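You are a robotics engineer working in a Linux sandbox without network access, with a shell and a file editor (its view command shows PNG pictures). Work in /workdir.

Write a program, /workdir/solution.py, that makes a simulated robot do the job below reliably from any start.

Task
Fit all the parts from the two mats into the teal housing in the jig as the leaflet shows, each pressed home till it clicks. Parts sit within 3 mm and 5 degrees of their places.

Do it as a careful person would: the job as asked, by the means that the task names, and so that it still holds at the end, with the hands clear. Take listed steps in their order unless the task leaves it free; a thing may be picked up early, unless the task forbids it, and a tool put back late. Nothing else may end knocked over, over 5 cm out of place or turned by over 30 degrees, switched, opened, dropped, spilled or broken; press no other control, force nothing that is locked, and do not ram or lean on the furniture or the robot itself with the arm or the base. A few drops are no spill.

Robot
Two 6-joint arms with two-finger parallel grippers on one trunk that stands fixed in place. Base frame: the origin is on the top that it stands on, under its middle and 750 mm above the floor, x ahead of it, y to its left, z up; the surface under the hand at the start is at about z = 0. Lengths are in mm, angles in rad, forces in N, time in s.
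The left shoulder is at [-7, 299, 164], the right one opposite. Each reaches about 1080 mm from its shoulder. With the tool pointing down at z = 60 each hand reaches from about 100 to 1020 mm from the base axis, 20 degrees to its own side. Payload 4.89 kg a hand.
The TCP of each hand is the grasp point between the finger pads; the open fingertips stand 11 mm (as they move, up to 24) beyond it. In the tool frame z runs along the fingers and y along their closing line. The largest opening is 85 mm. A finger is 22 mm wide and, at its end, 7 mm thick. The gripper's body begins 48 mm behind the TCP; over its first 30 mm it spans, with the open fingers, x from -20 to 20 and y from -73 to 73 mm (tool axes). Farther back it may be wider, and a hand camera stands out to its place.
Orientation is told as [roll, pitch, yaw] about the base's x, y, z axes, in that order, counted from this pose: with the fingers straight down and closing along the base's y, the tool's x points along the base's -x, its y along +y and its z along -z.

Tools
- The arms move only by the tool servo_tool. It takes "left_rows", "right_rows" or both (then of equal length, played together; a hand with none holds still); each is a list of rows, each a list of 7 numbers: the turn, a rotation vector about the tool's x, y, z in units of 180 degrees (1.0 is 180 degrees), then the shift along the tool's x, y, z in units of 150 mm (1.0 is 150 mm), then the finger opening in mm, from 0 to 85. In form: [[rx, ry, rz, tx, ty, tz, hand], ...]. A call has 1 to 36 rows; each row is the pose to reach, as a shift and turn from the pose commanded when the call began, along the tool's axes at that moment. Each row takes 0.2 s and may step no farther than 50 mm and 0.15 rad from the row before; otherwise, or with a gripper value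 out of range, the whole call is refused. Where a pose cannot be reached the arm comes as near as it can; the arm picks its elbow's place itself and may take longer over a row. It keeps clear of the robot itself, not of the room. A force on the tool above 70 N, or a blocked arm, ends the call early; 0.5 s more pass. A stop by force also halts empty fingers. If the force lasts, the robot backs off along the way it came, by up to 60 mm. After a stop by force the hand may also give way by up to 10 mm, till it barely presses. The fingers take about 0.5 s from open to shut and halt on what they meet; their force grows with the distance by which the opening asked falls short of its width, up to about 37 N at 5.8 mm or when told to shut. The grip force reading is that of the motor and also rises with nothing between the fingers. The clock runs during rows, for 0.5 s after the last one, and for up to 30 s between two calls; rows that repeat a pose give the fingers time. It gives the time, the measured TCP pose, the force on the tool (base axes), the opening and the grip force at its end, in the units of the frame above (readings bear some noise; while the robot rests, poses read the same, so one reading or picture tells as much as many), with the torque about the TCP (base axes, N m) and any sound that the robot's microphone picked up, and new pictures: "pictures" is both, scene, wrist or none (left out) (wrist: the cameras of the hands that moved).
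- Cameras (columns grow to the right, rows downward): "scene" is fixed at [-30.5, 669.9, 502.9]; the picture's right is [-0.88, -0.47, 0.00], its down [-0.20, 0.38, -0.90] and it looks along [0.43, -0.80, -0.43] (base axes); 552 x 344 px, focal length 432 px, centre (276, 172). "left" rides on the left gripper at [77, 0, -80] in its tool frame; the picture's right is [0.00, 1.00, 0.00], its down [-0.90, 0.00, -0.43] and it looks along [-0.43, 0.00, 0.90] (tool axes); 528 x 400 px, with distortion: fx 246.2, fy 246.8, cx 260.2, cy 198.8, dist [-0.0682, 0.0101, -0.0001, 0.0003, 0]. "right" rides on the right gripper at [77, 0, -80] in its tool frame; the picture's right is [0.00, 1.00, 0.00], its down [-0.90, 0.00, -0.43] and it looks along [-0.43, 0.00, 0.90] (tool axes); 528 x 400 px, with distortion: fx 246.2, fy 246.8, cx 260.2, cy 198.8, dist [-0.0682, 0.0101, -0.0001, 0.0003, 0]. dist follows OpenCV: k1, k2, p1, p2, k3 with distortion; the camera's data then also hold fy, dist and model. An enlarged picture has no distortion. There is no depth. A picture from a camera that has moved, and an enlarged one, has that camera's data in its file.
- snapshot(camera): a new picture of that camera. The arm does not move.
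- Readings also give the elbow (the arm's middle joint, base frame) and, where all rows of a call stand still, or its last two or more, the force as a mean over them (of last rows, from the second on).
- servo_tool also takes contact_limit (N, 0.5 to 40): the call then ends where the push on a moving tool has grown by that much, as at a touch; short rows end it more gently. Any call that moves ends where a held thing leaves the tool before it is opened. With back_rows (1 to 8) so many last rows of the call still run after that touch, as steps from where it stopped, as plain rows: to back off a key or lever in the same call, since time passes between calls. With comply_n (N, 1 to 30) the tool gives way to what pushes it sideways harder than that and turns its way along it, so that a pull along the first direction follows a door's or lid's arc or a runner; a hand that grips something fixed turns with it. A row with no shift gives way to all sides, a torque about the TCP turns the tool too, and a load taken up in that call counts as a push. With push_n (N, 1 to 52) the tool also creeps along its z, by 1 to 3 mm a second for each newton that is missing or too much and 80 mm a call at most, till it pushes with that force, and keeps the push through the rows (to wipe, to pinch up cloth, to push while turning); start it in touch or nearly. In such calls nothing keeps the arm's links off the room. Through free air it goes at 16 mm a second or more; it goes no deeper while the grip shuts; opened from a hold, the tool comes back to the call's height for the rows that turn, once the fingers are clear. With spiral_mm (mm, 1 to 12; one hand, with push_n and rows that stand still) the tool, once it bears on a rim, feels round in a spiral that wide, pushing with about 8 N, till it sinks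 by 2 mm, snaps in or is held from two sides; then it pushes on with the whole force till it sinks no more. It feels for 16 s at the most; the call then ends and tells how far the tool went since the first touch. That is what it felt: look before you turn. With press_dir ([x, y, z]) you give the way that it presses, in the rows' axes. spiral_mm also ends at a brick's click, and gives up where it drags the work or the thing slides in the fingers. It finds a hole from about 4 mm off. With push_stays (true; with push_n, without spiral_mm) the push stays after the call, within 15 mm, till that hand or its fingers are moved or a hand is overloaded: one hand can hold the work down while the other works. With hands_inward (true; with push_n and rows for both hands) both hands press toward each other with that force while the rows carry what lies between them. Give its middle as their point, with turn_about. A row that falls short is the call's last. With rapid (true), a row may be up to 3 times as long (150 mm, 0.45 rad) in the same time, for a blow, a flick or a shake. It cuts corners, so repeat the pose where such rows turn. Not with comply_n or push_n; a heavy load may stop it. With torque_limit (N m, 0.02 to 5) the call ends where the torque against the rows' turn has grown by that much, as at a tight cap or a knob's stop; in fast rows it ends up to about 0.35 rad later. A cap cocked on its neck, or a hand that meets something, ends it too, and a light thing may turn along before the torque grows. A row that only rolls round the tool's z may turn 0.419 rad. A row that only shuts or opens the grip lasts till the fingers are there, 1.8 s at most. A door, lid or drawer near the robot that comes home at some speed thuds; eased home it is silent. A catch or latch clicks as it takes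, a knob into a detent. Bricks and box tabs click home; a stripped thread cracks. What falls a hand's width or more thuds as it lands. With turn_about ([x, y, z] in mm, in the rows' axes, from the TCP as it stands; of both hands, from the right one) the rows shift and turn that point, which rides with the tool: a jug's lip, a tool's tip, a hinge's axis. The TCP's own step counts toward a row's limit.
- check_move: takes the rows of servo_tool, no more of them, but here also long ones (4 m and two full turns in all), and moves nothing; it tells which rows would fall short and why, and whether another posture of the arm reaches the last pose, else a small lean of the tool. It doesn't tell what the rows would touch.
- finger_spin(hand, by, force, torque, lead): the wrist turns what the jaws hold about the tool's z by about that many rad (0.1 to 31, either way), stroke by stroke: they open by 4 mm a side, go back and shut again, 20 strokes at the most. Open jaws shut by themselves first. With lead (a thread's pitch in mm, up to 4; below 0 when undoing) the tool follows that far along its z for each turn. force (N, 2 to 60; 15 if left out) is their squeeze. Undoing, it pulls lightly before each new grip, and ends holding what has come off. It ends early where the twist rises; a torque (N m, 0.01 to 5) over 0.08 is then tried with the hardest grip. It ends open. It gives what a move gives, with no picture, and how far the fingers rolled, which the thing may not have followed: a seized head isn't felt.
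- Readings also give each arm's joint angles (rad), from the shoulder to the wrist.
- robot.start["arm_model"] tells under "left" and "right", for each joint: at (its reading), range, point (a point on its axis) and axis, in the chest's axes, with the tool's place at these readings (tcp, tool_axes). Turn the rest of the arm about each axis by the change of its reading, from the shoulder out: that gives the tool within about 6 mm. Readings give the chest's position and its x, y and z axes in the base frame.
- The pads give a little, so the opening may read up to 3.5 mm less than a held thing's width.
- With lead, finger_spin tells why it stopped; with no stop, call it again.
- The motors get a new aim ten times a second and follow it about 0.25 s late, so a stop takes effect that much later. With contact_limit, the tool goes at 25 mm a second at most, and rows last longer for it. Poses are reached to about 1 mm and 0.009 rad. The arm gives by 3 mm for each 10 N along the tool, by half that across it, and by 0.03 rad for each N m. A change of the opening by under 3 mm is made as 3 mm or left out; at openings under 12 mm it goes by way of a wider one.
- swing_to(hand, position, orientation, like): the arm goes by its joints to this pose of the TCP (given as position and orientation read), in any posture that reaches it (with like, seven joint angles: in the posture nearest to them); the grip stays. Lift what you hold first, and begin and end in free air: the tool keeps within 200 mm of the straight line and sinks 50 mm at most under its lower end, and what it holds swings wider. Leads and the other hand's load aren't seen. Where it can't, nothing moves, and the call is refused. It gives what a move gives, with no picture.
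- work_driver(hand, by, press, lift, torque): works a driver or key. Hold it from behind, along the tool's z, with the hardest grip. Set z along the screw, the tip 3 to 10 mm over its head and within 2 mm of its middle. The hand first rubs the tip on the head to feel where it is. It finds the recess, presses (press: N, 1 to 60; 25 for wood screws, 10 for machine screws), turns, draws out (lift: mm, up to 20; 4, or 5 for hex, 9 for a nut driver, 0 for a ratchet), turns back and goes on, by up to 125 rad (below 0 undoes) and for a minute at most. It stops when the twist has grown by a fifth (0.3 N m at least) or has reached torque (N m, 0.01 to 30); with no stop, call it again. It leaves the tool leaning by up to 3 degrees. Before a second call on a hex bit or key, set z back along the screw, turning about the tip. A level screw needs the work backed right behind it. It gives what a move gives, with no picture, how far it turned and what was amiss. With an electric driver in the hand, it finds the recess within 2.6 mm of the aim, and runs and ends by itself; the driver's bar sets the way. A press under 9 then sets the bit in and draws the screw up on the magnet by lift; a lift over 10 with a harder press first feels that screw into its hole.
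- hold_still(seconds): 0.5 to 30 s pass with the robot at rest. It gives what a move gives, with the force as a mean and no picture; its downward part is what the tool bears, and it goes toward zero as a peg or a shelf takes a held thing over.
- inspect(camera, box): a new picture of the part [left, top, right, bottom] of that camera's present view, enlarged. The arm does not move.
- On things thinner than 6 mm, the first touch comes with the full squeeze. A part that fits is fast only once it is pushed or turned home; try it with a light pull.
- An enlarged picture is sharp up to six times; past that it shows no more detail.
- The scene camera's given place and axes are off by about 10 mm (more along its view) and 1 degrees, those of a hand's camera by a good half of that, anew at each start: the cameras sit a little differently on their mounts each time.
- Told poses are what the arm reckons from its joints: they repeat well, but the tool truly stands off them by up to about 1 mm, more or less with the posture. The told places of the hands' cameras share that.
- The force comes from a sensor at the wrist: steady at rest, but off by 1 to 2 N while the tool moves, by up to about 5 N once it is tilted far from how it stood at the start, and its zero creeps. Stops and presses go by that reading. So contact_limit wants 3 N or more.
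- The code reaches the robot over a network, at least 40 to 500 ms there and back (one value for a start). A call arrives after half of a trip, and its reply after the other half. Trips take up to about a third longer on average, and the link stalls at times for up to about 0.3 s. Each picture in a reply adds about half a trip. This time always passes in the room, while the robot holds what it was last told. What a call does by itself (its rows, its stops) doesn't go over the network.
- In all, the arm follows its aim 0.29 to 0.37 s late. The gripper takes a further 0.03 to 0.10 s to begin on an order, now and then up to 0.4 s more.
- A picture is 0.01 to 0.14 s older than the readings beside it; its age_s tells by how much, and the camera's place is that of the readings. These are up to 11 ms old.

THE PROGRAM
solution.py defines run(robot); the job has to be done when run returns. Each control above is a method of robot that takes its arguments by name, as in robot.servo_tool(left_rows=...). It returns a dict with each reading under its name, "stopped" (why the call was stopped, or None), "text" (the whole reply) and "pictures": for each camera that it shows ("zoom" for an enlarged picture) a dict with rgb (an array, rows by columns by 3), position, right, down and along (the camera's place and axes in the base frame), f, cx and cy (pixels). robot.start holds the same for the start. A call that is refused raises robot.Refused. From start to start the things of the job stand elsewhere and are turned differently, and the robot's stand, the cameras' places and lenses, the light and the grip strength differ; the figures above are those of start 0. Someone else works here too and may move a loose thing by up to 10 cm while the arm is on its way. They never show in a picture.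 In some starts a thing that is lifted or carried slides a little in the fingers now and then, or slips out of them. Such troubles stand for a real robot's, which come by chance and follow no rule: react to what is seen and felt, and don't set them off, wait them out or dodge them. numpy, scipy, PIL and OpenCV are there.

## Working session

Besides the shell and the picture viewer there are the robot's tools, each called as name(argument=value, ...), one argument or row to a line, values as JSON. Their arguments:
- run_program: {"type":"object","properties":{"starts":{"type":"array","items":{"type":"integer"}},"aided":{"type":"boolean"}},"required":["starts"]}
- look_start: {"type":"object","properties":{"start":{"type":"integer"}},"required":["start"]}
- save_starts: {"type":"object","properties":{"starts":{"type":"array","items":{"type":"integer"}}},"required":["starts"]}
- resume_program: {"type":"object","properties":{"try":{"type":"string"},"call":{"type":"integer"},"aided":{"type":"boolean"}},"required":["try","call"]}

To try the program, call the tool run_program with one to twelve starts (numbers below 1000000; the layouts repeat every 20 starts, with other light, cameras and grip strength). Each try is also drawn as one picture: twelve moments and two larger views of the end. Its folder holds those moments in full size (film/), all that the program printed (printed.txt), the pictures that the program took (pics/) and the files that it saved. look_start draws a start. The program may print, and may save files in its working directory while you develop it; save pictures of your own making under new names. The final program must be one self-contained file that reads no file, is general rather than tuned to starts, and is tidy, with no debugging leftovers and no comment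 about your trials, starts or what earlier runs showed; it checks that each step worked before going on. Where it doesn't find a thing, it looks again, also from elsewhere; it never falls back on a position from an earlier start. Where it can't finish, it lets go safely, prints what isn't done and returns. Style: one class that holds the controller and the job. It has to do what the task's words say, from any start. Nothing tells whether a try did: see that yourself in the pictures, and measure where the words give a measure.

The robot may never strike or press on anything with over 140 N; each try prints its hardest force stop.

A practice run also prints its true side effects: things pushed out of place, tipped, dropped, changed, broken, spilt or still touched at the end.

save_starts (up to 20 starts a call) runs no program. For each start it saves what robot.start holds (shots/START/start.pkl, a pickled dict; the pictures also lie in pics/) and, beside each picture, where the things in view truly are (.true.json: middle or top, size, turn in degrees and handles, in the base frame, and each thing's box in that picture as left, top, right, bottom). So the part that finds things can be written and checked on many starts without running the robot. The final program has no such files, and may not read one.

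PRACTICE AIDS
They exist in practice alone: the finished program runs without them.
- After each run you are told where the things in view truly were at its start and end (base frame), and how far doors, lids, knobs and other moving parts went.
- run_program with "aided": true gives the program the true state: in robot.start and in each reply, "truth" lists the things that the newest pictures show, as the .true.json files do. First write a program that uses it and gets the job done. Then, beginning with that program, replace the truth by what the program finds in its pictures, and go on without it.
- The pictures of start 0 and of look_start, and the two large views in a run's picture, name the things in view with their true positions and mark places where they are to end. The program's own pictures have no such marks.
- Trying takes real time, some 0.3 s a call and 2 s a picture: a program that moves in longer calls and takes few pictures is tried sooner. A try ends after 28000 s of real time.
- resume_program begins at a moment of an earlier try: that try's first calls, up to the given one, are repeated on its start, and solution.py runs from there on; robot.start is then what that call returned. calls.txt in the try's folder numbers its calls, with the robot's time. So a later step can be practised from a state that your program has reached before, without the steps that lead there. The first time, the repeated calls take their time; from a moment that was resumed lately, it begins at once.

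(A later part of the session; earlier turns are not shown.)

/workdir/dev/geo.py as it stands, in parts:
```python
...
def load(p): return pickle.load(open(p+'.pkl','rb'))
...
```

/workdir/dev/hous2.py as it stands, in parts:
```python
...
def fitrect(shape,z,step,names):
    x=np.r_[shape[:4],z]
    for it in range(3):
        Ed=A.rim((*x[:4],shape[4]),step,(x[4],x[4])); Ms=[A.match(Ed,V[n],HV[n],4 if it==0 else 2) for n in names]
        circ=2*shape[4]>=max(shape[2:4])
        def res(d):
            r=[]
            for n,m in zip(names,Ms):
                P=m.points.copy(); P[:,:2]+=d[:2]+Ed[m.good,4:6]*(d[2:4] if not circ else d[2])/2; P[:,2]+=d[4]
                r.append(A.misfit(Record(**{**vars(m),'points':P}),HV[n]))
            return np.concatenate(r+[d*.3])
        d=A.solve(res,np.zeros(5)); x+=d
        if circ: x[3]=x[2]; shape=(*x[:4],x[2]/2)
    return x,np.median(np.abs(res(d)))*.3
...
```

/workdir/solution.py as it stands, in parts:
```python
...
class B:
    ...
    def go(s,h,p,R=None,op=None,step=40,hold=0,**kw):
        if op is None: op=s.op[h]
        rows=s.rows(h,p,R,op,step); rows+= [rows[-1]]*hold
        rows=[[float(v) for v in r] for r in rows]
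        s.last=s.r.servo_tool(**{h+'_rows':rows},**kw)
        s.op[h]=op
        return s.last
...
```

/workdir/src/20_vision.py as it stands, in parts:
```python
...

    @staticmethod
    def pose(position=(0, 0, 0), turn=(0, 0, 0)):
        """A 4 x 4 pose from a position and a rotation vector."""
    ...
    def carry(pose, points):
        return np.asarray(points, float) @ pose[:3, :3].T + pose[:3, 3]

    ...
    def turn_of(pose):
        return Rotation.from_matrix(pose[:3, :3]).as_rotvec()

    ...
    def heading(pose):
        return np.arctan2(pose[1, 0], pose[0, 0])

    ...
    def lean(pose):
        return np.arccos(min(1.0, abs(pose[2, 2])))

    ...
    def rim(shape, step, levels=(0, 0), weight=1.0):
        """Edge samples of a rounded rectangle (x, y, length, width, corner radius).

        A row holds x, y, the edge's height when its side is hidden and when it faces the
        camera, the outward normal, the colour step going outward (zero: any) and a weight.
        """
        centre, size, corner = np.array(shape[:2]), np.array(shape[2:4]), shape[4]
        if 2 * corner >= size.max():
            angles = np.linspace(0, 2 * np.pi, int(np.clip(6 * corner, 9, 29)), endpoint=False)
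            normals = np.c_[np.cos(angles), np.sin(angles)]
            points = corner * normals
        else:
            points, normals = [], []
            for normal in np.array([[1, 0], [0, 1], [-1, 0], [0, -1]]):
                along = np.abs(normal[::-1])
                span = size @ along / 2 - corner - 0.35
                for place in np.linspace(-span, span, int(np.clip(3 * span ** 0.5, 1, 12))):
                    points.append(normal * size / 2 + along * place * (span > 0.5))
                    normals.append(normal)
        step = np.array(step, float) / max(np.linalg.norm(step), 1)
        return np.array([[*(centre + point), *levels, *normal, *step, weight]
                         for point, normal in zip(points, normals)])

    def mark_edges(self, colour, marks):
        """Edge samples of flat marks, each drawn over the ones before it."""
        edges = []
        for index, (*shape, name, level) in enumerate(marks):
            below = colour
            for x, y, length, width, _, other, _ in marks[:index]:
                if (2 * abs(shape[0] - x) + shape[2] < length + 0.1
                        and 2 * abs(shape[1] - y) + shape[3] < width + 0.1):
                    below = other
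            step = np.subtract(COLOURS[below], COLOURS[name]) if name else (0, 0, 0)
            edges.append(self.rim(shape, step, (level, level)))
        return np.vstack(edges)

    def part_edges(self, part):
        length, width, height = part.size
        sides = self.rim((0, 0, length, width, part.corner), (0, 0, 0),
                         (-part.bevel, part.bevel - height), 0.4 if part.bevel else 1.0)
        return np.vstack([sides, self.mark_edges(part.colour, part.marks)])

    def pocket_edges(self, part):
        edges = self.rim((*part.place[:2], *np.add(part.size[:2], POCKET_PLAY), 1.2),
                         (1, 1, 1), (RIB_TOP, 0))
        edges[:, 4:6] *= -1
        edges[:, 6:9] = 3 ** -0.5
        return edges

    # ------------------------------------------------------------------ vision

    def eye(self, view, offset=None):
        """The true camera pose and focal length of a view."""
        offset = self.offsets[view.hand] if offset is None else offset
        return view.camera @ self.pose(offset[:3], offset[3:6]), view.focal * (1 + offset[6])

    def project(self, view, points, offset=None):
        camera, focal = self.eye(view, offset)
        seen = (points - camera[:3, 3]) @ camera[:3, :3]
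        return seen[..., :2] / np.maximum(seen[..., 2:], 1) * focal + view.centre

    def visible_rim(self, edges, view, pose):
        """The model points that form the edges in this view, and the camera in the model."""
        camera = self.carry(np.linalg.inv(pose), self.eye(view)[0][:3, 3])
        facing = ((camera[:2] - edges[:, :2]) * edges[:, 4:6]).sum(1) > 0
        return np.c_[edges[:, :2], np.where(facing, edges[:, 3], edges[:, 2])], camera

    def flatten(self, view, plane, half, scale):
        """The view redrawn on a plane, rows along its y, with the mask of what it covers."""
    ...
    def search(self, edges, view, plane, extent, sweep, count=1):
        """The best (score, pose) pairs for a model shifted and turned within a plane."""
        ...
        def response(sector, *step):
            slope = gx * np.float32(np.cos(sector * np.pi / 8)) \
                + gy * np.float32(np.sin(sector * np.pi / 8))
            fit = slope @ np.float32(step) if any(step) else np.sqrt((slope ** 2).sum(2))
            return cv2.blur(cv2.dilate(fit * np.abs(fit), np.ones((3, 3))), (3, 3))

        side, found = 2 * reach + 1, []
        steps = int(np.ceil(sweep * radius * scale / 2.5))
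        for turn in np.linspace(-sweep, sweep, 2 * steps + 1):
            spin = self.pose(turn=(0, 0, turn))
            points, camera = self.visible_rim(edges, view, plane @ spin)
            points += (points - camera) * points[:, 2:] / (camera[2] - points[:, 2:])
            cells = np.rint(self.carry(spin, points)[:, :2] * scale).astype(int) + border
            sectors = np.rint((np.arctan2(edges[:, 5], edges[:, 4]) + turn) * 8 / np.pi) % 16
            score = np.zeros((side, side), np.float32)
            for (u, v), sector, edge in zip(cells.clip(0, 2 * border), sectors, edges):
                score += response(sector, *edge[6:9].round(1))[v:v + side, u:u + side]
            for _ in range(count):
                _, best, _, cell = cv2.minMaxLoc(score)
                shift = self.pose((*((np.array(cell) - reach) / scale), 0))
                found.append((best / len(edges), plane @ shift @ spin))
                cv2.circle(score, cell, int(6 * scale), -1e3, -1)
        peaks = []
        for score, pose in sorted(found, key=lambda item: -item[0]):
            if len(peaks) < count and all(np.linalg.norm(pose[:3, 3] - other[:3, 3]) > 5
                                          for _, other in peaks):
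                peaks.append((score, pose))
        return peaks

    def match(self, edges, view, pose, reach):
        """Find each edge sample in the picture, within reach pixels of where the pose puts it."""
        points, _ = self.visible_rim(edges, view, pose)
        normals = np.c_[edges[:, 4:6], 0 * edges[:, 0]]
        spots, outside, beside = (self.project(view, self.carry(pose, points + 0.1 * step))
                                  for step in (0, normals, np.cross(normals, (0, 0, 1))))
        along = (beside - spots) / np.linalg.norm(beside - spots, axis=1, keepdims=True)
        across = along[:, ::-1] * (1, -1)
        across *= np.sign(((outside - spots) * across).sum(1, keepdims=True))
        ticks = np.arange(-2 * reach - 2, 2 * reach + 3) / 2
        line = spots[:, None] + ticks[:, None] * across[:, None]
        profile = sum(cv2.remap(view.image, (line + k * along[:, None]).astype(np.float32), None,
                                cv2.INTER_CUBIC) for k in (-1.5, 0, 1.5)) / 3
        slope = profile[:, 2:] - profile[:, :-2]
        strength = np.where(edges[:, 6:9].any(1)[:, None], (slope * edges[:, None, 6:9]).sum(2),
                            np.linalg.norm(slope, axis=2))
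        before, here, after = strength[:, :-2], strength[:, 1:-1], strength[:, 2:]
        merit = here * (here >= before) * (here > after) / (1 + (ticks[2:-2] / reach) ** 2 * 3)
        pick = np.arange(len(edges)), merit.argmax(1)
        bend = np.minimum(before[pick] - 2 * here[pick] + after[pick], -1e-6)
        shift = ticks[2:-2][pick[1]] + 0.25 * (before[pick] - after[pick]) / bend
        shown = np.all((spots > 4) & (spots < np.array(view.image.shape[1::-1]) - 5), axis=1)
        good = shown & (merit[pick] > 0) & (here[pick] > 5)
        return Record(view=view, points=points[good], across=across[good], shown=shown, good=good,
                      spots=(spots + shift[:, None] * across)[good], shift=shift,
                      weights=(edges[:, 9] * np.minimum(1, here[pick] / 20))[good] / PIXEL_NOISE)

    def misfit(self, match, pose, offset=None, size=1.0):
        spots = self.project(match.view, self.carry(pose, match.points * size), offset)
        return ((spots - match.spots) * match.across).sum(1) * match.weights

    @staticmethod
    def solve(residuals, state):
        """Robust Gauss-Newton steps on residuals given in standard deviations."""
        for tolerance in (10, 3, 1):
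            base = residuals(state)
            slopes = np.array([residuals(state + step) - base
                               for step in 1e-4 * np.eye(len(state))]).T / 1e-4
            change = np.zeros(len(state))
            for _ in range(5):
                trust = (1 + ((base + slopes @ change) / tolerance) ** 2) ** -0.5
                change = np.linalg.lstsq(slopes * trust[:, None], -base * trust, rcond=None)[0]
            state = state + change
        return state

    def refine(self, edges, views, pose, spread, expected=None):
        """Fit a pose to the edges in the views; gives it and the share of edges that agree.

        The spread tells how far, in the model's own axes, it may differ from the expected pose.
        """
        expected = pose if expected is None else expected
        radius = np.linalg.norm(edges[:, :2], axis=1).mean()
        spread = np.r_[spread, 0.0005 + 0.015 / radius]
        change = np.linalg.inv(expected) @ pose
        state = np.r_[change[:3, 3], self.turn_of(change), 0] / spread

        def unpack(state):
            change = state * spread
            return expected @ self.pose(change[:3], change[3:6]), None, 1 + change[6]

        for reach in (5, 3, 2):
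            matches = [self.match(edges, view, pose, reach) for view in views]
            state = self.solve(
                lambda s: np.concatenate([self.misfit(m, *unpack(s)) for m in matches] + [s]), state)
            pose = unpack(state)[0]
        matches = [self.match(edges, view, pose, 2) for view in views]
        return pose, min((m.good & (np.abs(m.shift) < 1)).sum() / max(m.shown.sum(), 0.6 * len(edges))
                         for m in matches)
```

View /workdir/dev/b.png

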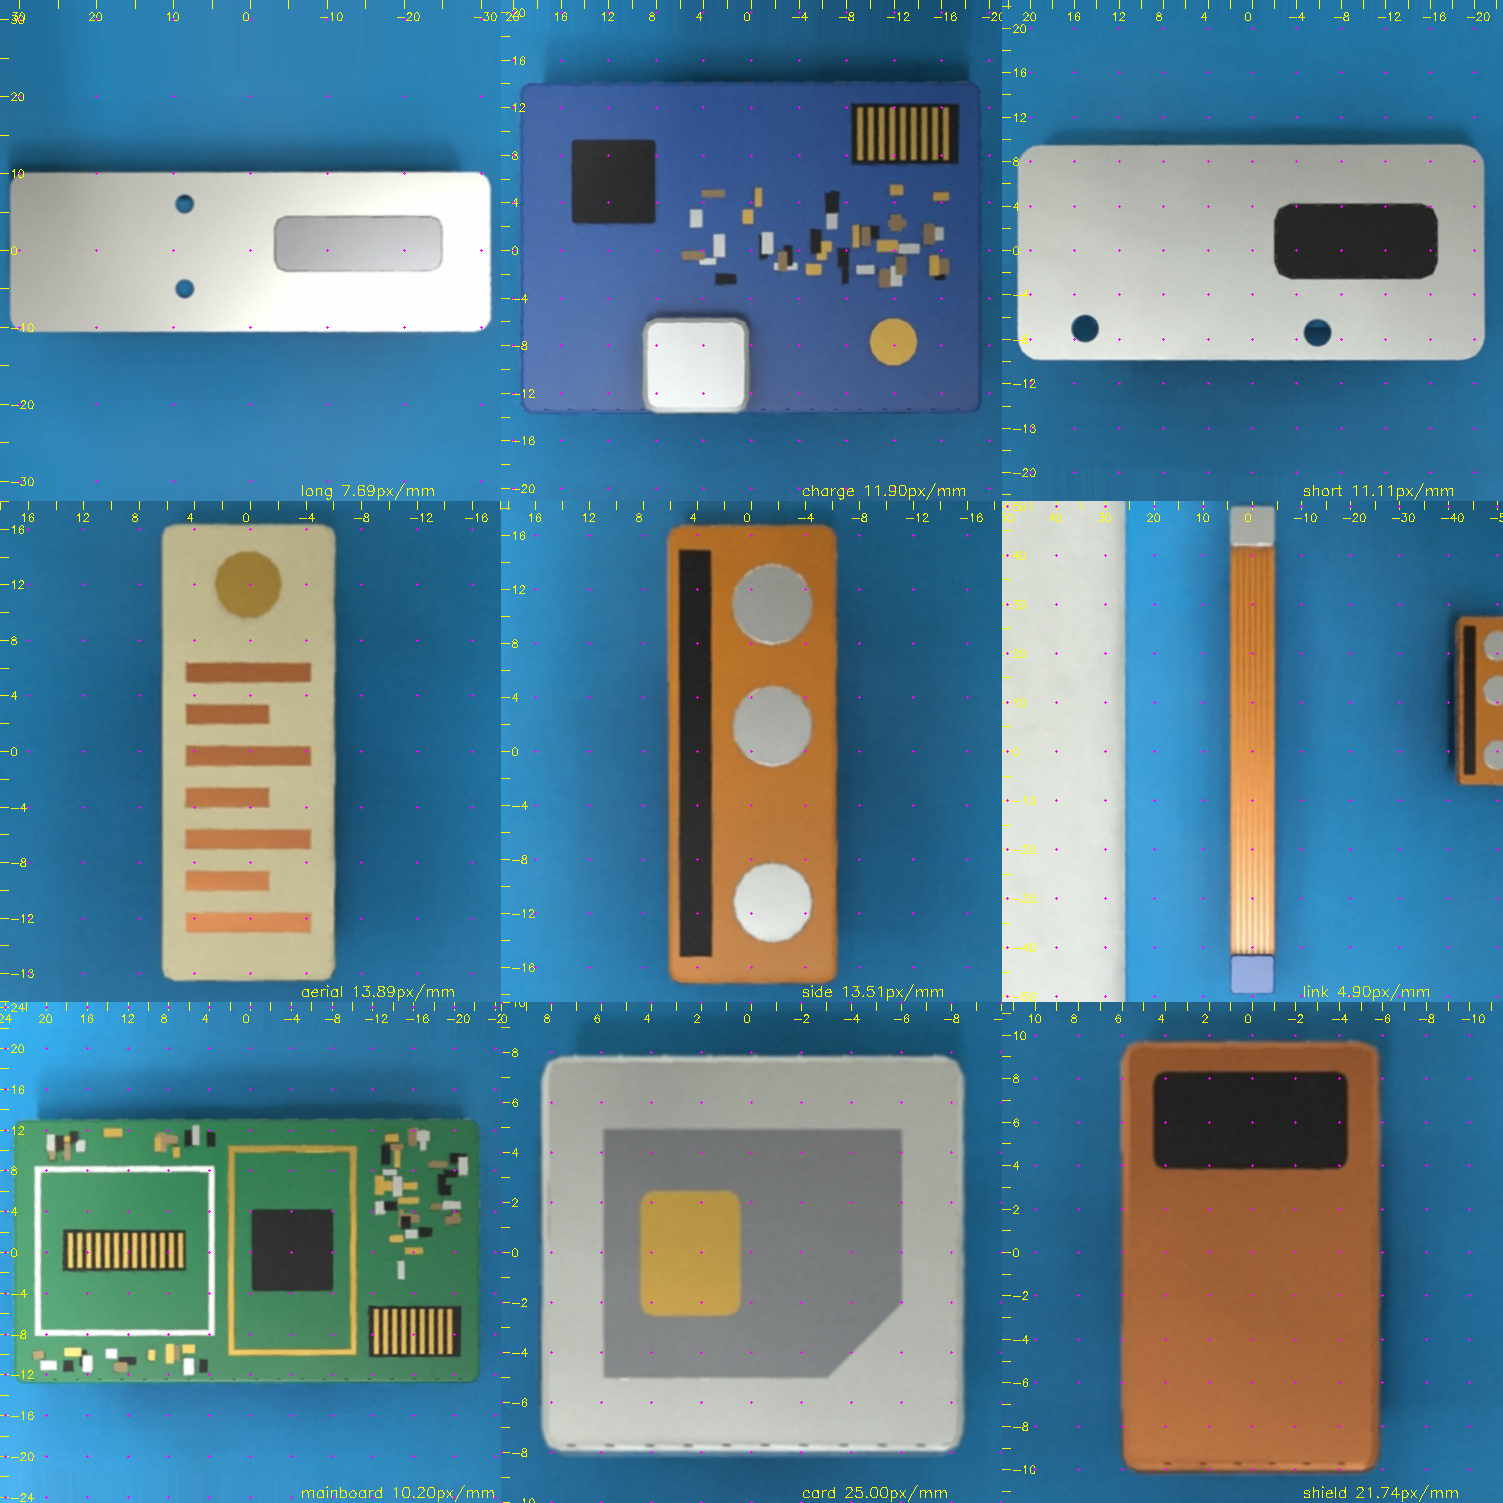

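View /workdir/dev/a.png

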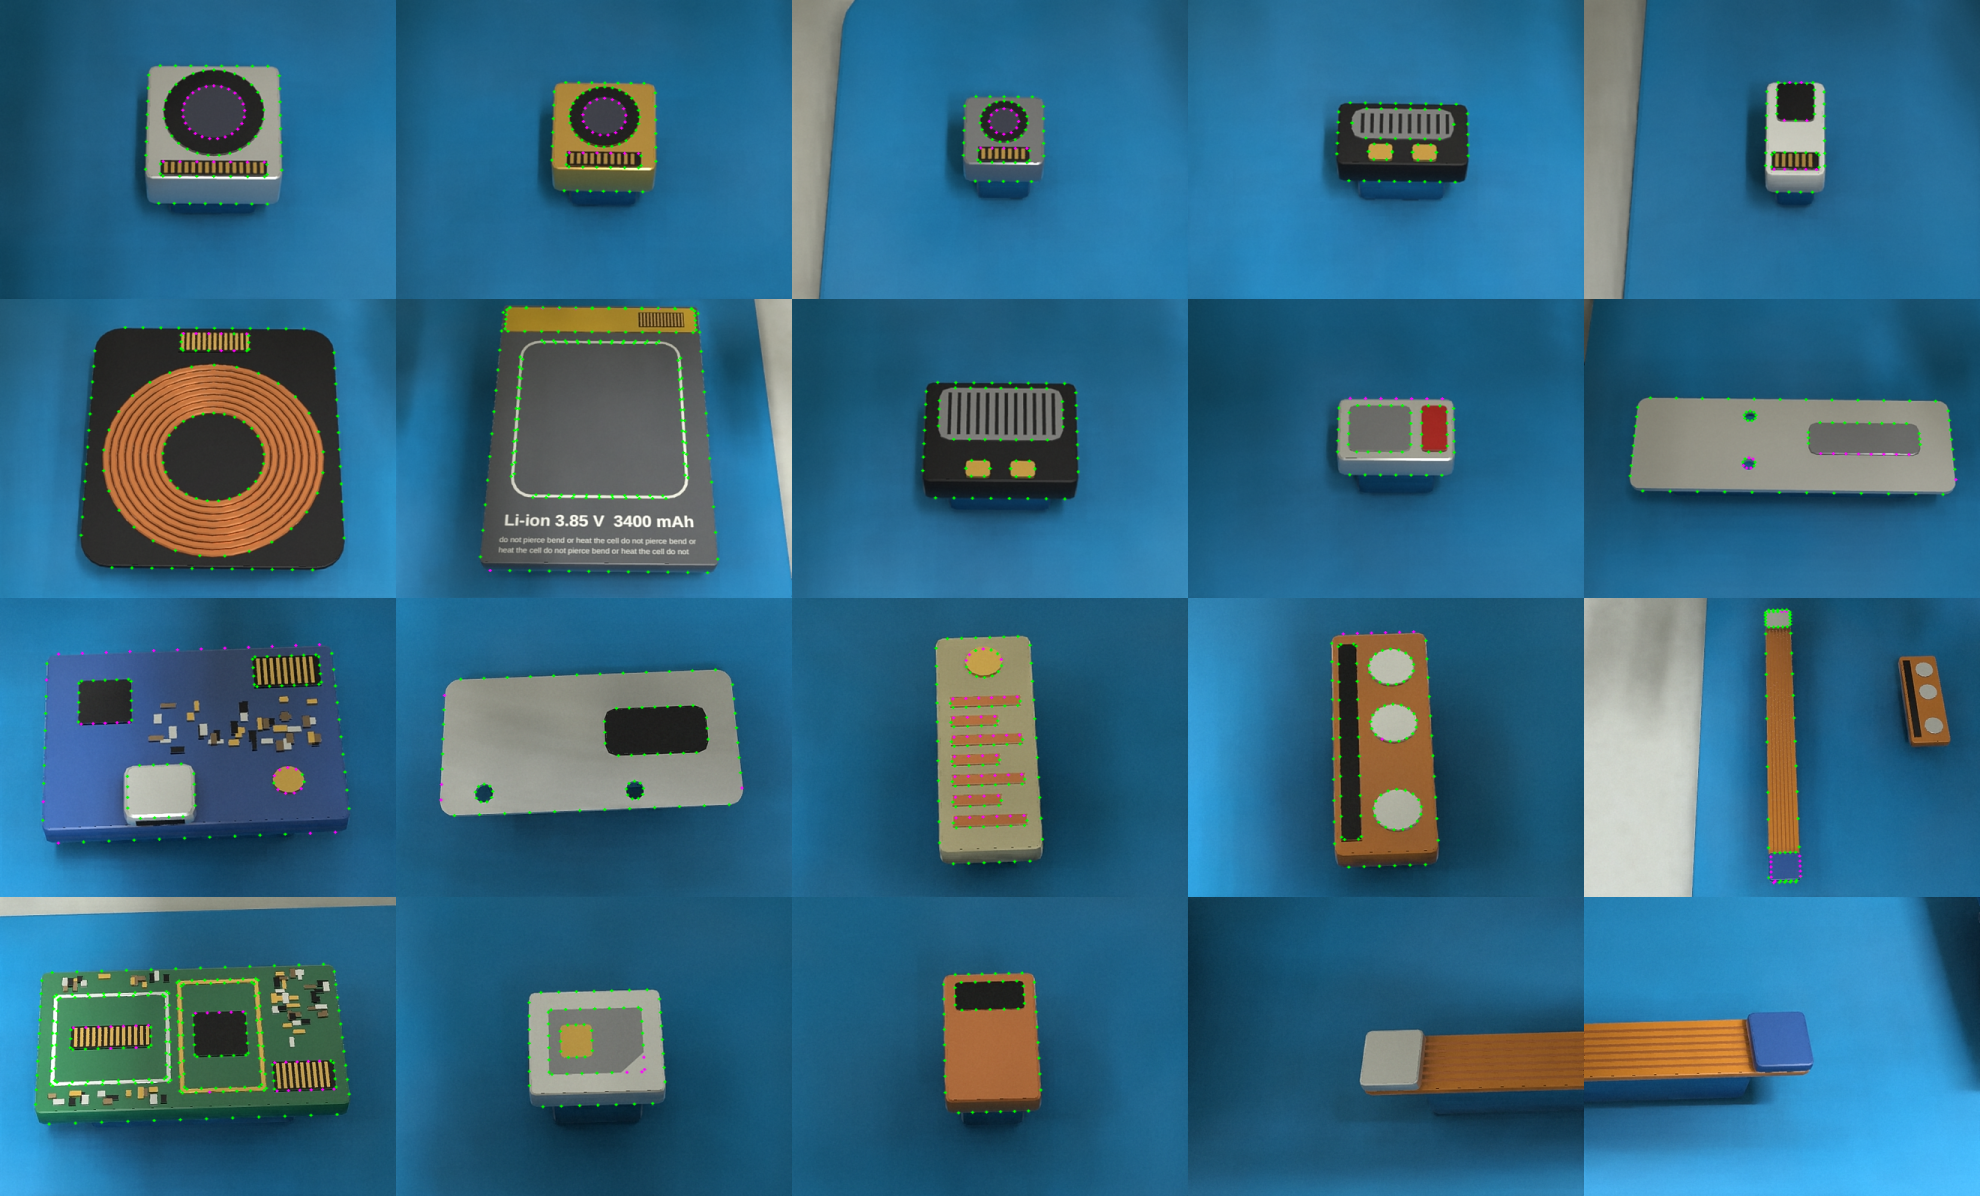

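```bash
cd /workdir; sed -i 's/x=np.r_\[shape\[:4\],z\]/x=np.r_[shape[:4],z]*1./; s/sheet(ims,4,.dev\/b.png.)/sheet(ims,6,"dev\/b.png")/' dev/hous2.py; python3 dev/hous2.py && python3 -c "
import cv2,numpy as np
a=cv2.imread('dev/a.png');b=cv2.imread('dev/b.png');a=np.pad(a,((0,0),(0,b.shape[1]-a.shape[1]),(0,0)));cv2.imwrite('dev/a.png',np.vstack([b,a]))"
```

```text
outer (array([  0.03,  -0.04, 163.85,  77.25,   7.58]), np.float64(0.26247812382196417))
inner (array([  0.01,   0.01, 160.77,  74.71,   7.89]), np.float64(0.11135592749503162))
```

View /workdir/dev/a.png

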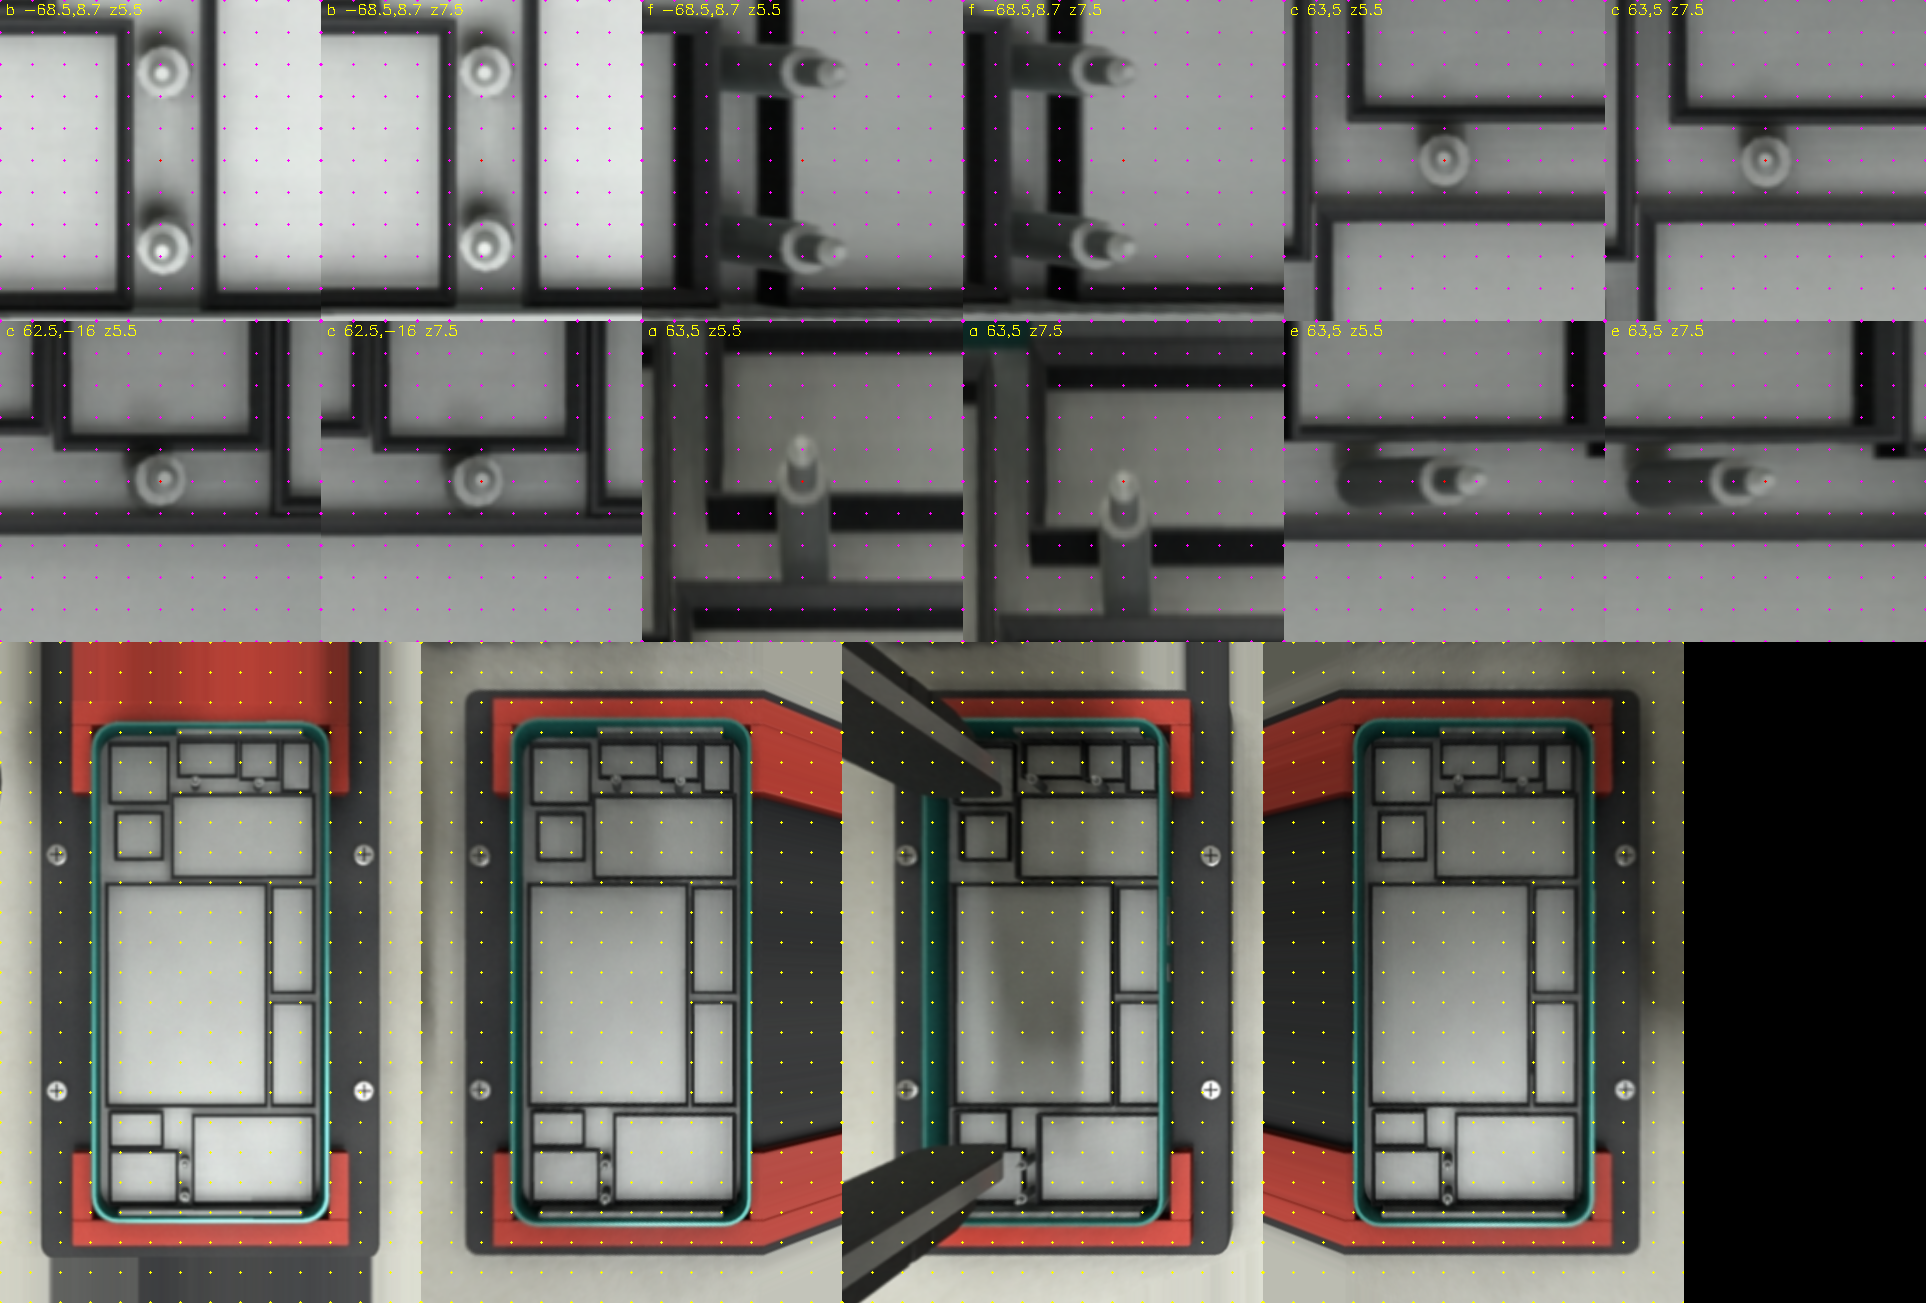

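```bash
cd /workdir; cat > src/00_head.py <<'E'
"""Fits the phone parts from the two mats into the housing in the jig, in the leaflet's order.

Lengths are in mm. Every thing has its own frame: the housing's lies in the middle of its floor
with x toward the camera end, a part's in the middle of its top face with the axes it has when
fitted. Things are located by fitting their drawn edges to enlarged hand-camera pictures.
"""
from functools import cache
from itertools import product
from types import SimpleNamespace as Record

import cv2
import numpy as np
from scipy.spatial.transform import Rotation

COLOURS = {
    'silver': (200, 200, 195), 'black': (40, 40, 40), 'grey': (140, 140, 142),
    'slate': (100, 102, 104), 'white': (235, 235, 225), 'gold': (225, 180, 80),
    'brass': (170, 135, 55), 'copper': (190, 110, 55), 'red': (175, 45, 40),
    'blue': (55, 85, 155), 'green': (50, 135, 80), 'cream': (190, 185, 140),
    'teal': (60, 160, 150),
}

# name, size, corner radius, colour, place of its underside in the housing, marks on its top.
# A mark is x, y, length, width, corner radius, colour (None: any) and height; a disc has a
# corner radius of half its length.
PARTS = [
    ('charging board', (28, 39, 3.4), 1.2, 'blue', (-63, -14.5, 0), [
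        (5.5, 11.5, 7, 7, 0, 'black', 0.15), (9.5, -13, 5, 9, 0, 'black', 0.1),
        (-8, -12, 3.95, 3.95, 2, 'gold', 0.1), (-10, 4.3, 8, 8.8, 1.2, 'silver', 1.8)]),
    ('mainboard', (26, 46, 3.5), 1.2, 'green', (46, -11, 0), [
        (0, 12, 16.7, 17.7, 0, 'white', 0.1), (0, 12, 15.5, 16.5, 0, 'green', 0),
        (0, -4.5, 20.6, 12.6, 0, 'gold', 0.1), (0, -4.5, 19.4, 11.4, 0, 'green', 0),
        (0, -4.5, 8, 8, 0, 'black', 0.15), (0, 12, 4, 12, 0, 'black', 0.1),
        (-8, -16.5, 5, 9, 0, 'black', 0.1)]),
    ('wide-angle camera', (14, 14, 6.3), 1.2, 'gold', (46, 24, 0), [
        (1.3, 0, 9.55, 9.55, 4.8, 'black', 0.1), (1.3, 0, 5.92, 5.92, 3, None, 0.15),
        (-5.5, 0, 2.2, 10, 0, 'black', 0.1)]),
    ('main camera', (18, 18, 7.2), 1.2, 'silver', (67, 24, 0), [
        (1.3, 0, 13.54, 13.54, 6.8, 'black', 0.1), (1.3, 0, 8.36, 8.36, 4.2, None, 0.15),
        (-7.5, 0, 2.2, 14, 0, 'black', 0.1)]),
    ('earpiece', (10, 18, 5), 1.2, 'black', (72, 1, 0), [
        (1.4, 0, 4.8, 14, 1.6, 'grey', 0.1), (-3.2, 3, 2.4, 3.2, 0.4, 'gold', 0.1),
        (-3.2, -3, 2.4, 3.2, 0.4, 'gold', 0.1)]),
    ('selfie camera', (11, 11, 5), 1.2, 'grey', (71.5, -16.5, 0), [
        (1.3, 0, 6.57, 6.57, 3.3, 'black', 0.1), (1.3, 0, 4.06, 4.06, 2.1, None, 0.15),
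        (-4, 0, 2.2, 7, 0, 'black', 0.1)]),
    ('headphone socket', (15, 8, 5), 1.2, 'silver', (69.5, -29, 0), [
        (4.1, 0, 6, 5.2, 0.7, 'black', 0.1), (-5.4, 0, 2.6, 6.4, 0, 'black', 0.1)]),
    ('buzzer', (10, 16, 4.6), 1.2, 'silver', (-53, 25, 0), [
        (0, 2.25, 7.2, 8.5, 0.8, 'grey', 0.1), (0, -5.25, 7.2, 3.5, 0.6, 'red', 0.1)]),
    ('loudspeaker', (16, 21, 5), 1.2, 'black', (-69, 22.5, 0), [
        (2.6, 0, 8.4, 17, 1.8, 'grey', 0.1), (-6.2, 3, 2.4, 3.2, 0.4, 'gold', 0.1),
        (-6.2, -3, 2.4, 3.2, 0.4, 'gold', 0.1)]),
    ('aerial', (33, 12.5, 3), 1.2, 'cream', (-27.5, -27.75, 0), [
        (12, 0, 4.75, 4.75, 2.4, 'brass', 0.1),
        *((x, 0, 1.4, 9, 0, 'copper', 0.1) for x in (5.7, -0.3, -6.3, -12.3)),
        *((x, 1.5, 1.4, 6, 0, 'copper', 0.1) for x in (2.7, -3.3, -9.3))]),
    ('side key', (34, 12.5, 3), 1.2, 'copper', (11, -27.75, 0), [
        (0, 4.2, 30, 2.4, 0, 'black', 0.1),
        *((x, -1.5, 5.9, 5.9, 3, 'silver', 0.2) for x in (11, 2, -11))]),
    ('shield can', (20, 12, 2.8), 1.2, 'copper', (46, -15.5, 3.5), [
        (6.25, 0, 4.5, 9, 0.5, 'black', 0.1)]),
    ('card reader', (16, 17, 3), 1.2, 'silver', (46, 1, 3.5), [
        (0, 0, 10, 12, 0, 'grey', 0.05), (0, 2.5, 5, 4, 0.6, 'gold', 0.1)]),
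    ('battery', (73, 52, 5.6), 1.2, 'slate', (-7.5, 8, 0), [
        (31.5, 0, 8, 50, 0.5, 'gold', 0.1), (2, 0, 45, 41, 5, 'white', 0.1),
        (2, 0, 43.7, 39.7, 5, 'slate', 0)]),
    ('charging coil', (44, 40, 1.5), 4.5, 'black', (-5.5, 8, 5.6), [
        (-3, 0, 34.7, 34.7, 17.4, 'copper', 0.1), (-3, 0, 16, 16, 8, 'black', 0),
        (19, -0.1, 3.5, 11.3, 0, 'gold', 0.1)]),
    ('link board', (99.5, 9, 1.2), 1, 'copper', (-7.75, -27.5, 3.5), [
        (45.75, 0, 8, 9, 0.8, 'silver', 1.4), (-45.75, 0, 8, 9, 0.8, 'blue', 1.4)]),
    ('short cover', (19.3, 42, 1.2), 2, 'silver', (69.7, -10, 5.5), [
        (-6.7, 15, 2.45, 2.45, 1.25, None, 0), (-7.1, -6, 2.45, 2.45, 1.25, None, 0),
        (1, -9.4, 6.7, 14.7, 1.5, 'black', 0.3)]),
    ('long cover', (20.7, 62, 1.2), 2, 'silver', (-69.2, 0, 5.5), [
        (6.2, 8.55, 2.45, 2.45, 1.25, None, 0), (-4.8, 8.55, 2.45, 2.45, 1.25, None, 0),
        (1, -13.9, 7.2, 21.8, 2, 'grey', 0.3)]),
]

HOUSING = (164, 78, 8)
HOUSING_FLOOR = 12
POCKET_PLAY = 0.6
RIB_TOP = 1.4
# What stands in the empty housing and around it, as x, y, length, width, corner radius and top,
# each drawn over the ones before it.
RELIEF = [
    (0, 0, 182, 92, 0, 3.2), (0, 0, 164, 78, 9.5, 8), (0, 0, 160.8, 74.8, 8, 0),
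    (79.4, -10, 2, 42, 0, 5.5), (-79.4, 0, 2, 62, 0, 5.5),
    *((x, y, 3.2, 3.2, 1.6, 7.6) for x, y in ((63, 5), (62.6, -16), (-63, 8.6), (-74, 8.6))),
]
RELIEF_SCALE, RELIEF_SPAN = 4, 130
JIG_PLATE = (0, 0, 194, 113, 4)
JIG_MARKS = [(86.7, 0, 8.5, 92, 0, 'red', 0), (-86.7, 0, 8.5, 92, 0, 'red', 0),
             (0, 0, 157, 70, 6, 'silver', 0)]
# The heights on which a loose part can lie: its stand, the mat, the table.
SUPPORTS = (11, 3, 0)

HANDS = ('left', 'right')
DOWN = np.diag([-1.0, 1.0, -1.0, 1.0])
TIP_REACH = ((0, 12, 20, 30, 40, 55, 70, 85), (23.6, 24.1, 23.9, 23.4, 22.3, 19.7, 16.0, 10.6))
WRIST_OFFSET = 135
TRAVEL = 62
GRIP_DEPTH = 3.3
REST_HEIGHT = 1.2
PIXEL_NOISE = 0.3


class Assembler:
    """Controls both arms and carries out the leaflet's steps."""

    def __init__(self, robot):
        self.robot = robot
        self.reading = robot.start
        self.aims = {hand: self.tool(hand) for hand in HANDS}
        self.openings = {hand: min(85.0, self.reading[hand + '_opening']) for hand in HANDS}
        self.lenses = {hand: robot.start['pictures'][hand] for hand in HANDS}
        self.mounts = {hand: np.linalg.inv(self.tool(hand)) @ self.camera_pose(self.lenses[hand])
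                       for hand in HANDS}
        self.offsets = {hand: np.zeros(7) for hand in HANDS}
        self.housings = {}
        self.scans = []
        self.fitted = []
        self.active = None
        self.parts = [self.describe(*entry) for entry in PARTS]
        self.relief = np.zeros((2 * RELIEF_SCALE * RELIEF_SPAN,) * 2, np.float32)
        for *shape, top in RELIEF:
            self.stamp(self.relief, shape, top)

    def describe(self, name, size, corner, colour, place, marks):
        part = Record(name=name, size=np.array(size, float), corner=corner, place=place,
                      marks=marks, home=self.pose((*place[:2], place[2] + size[2])))
        bevel = 0.25 * (size[2] > 2)
        sides = self.rim((0, 0, *size[:2], corner), (0, 0, 0), (-bevel, bevel - size[2]),
                         0.5 if bevel else 1.0)
        part.edges = np.vstack([sides, self.mark_edges(colour, marks)])
        return part

E
python3 - <<'E'
s=open('/workdir/src/20_vision.py').read()
a=s.index("    def part_edges");b=s.index("    def pocket_edges")
s=s[:a]+s[b:]
a=s.index("    def pocket_edges");b=s.index("    # ------------------------------------------------------------------ vision")
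s=s[:a]+'''    def housing_edges(self):
        """The rims of the wall and of the pockets that are still empty."""
        top = (HOUSING[2] - 0.1,) * 2
        edges = [self.rim(RELIEF[2][:5], COLOURS['teal'], top)]
        for part in self.parts:
            if part.place[2] == 0 and part.name not in self.fitted:
                pocket = self.rim((*part.place[:2], *(part.size[:2] + POCKET_PLAY), 1.2),
                                  COLOURS['white'], (RIB_TOP, 0))
                pocket[:, 4:6] *= -1
                edges.append(pocket)
        return np.vstack(edges)

'''+s[b:]
s=s.replace("""            step = np.subtract(COLOURS[below], COLOURS[name]) if name else (0, 0, 0)
            edges.append(self.rim(shape, step, (level, level)))""","""            step = np.subtract(COLOURS[below], COLOURS[name]) if name else (0, 0, 0)
            edges.append(self.rim(shape, step, (height, 0)))""").replace("(*shape, name, level)","(*shape, name, height)")
s=s.replace("points = corner * normals","points = size[0] / 2 * normals")
s=s.replace("""            return cv2.blur(cv2.dilate(fit * np.abs(fit), np.ones((3, 3))), (3, 3))

""","""            fit = cv2.blur(cv2.dilate(fit * np.abs(fit), np.ones((3, 3))), (3, 3))
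            return (100 * fit).astype(np.int16)

        edges = edges[::1 + len(edges) // 140]
""").replace("score = np.zeros((side, side), np.float32)","score = np.zeros((side, side), np.int16)").replace("best / len(edges)","best / 100 / len(edges)")
s=s.replace("""        good = shown & (merit[pick] > 0) & (here[pick] > 5)
        return Record(view=view, points=points[good], across=across[good], shown=shown, good=good,
                      spots=(spots + shift[:, None] * across)[good], shift=shift,
""","""        good = shown & (merit[pick] > 0) & (here[pick] > 4)
        close = np.abs(shift) < 0.8 + 0.6 * np.linalg.norm(outside - spots, axis=1)
        return Record(view=view, points=points[good], across=across[good],
                      spots=(spots + shift[:, None] * across)[good],
                      share=(good & close).sum() / max(shown.sum(), 0.6 * len(edges)),
                      good=good, close=close,  #DBG
""")
s=s.replace("""        matches = [self.match(edges, view, pose, 2) for view in views]
        return pose, min((m.good & (np.abs(m.shift) < 1)).sum() / max(m.shown.sum(), 0.6 * len(edges))
                         for m in matches)
""","""        return pose, min(self.match(edges, view, pose, 2).share for view in views)

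    def locate(self, edges, view, planes, extent, sweep, spread):
        \"\"\"Search a view in several planes and refine the best find.\"\"\"
        _, pose = max((self.search(edges, view, plane, extent, sweep)[0] for plane in planes),
                      key=lambda peak: peak[0])
        pose, _ = self.refine(edges, [view], pose, spread)
        return self.refine(edges, [view], pose, spread)

    @staticmethod
    def camera_pose(picture):
        pose = np.eye(4)
        axes = np.array([picture['right'], picture['down'], picture['along']]).T
        pose[:3, :3] = Rotation.from_matrix(axes).as_matrix()
        pose[:3, 3] = picture['position']
        return pose

    def photo(self, hand, points):
        \"\"\"An enlarged picture that takes in these points as far as the camera sees them.\"\"\"
        lens = self.lenses[hand]
        planned = Record(hand=hand, camera=self.tool(hand) @ self.mounts[hand], focal=1, centre=0)
        rays = self.project(planned, points).clip(-1.2, 1.2)
        rays *= 1 + lens['dist'][0] * (rays ** 2).sum(1, keepdims=True)
        size = np.array(lens['rgb'].shape[1::-1])
        spots = (rays * lens['f'] + (lens['cx'], lens['cy'])).clip(0, size)
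        half = size * max(1 / 12, (np.ptp(spots, axis=0) / size).max() / 2)
        middle = ((spots.min(0) + spots.max(0)) / 2).clip(half, size - half)
        box = [int(round(value)) for value in (*(middle - half), *(middle + half))]
        picture = self.robot.inspect(camera=hand, box=box)['pictures']['zoom']
        camera = self.camera_pose(picture)
        self.dbg_pictures += 1  #DBG
        return Record(hand=hand, camera=camera, tool=camera @ np.linalg.inv(self.mounts[hand]),
                      rgb=picture['rgb'], number=self.dbg_pictures,  #DBG
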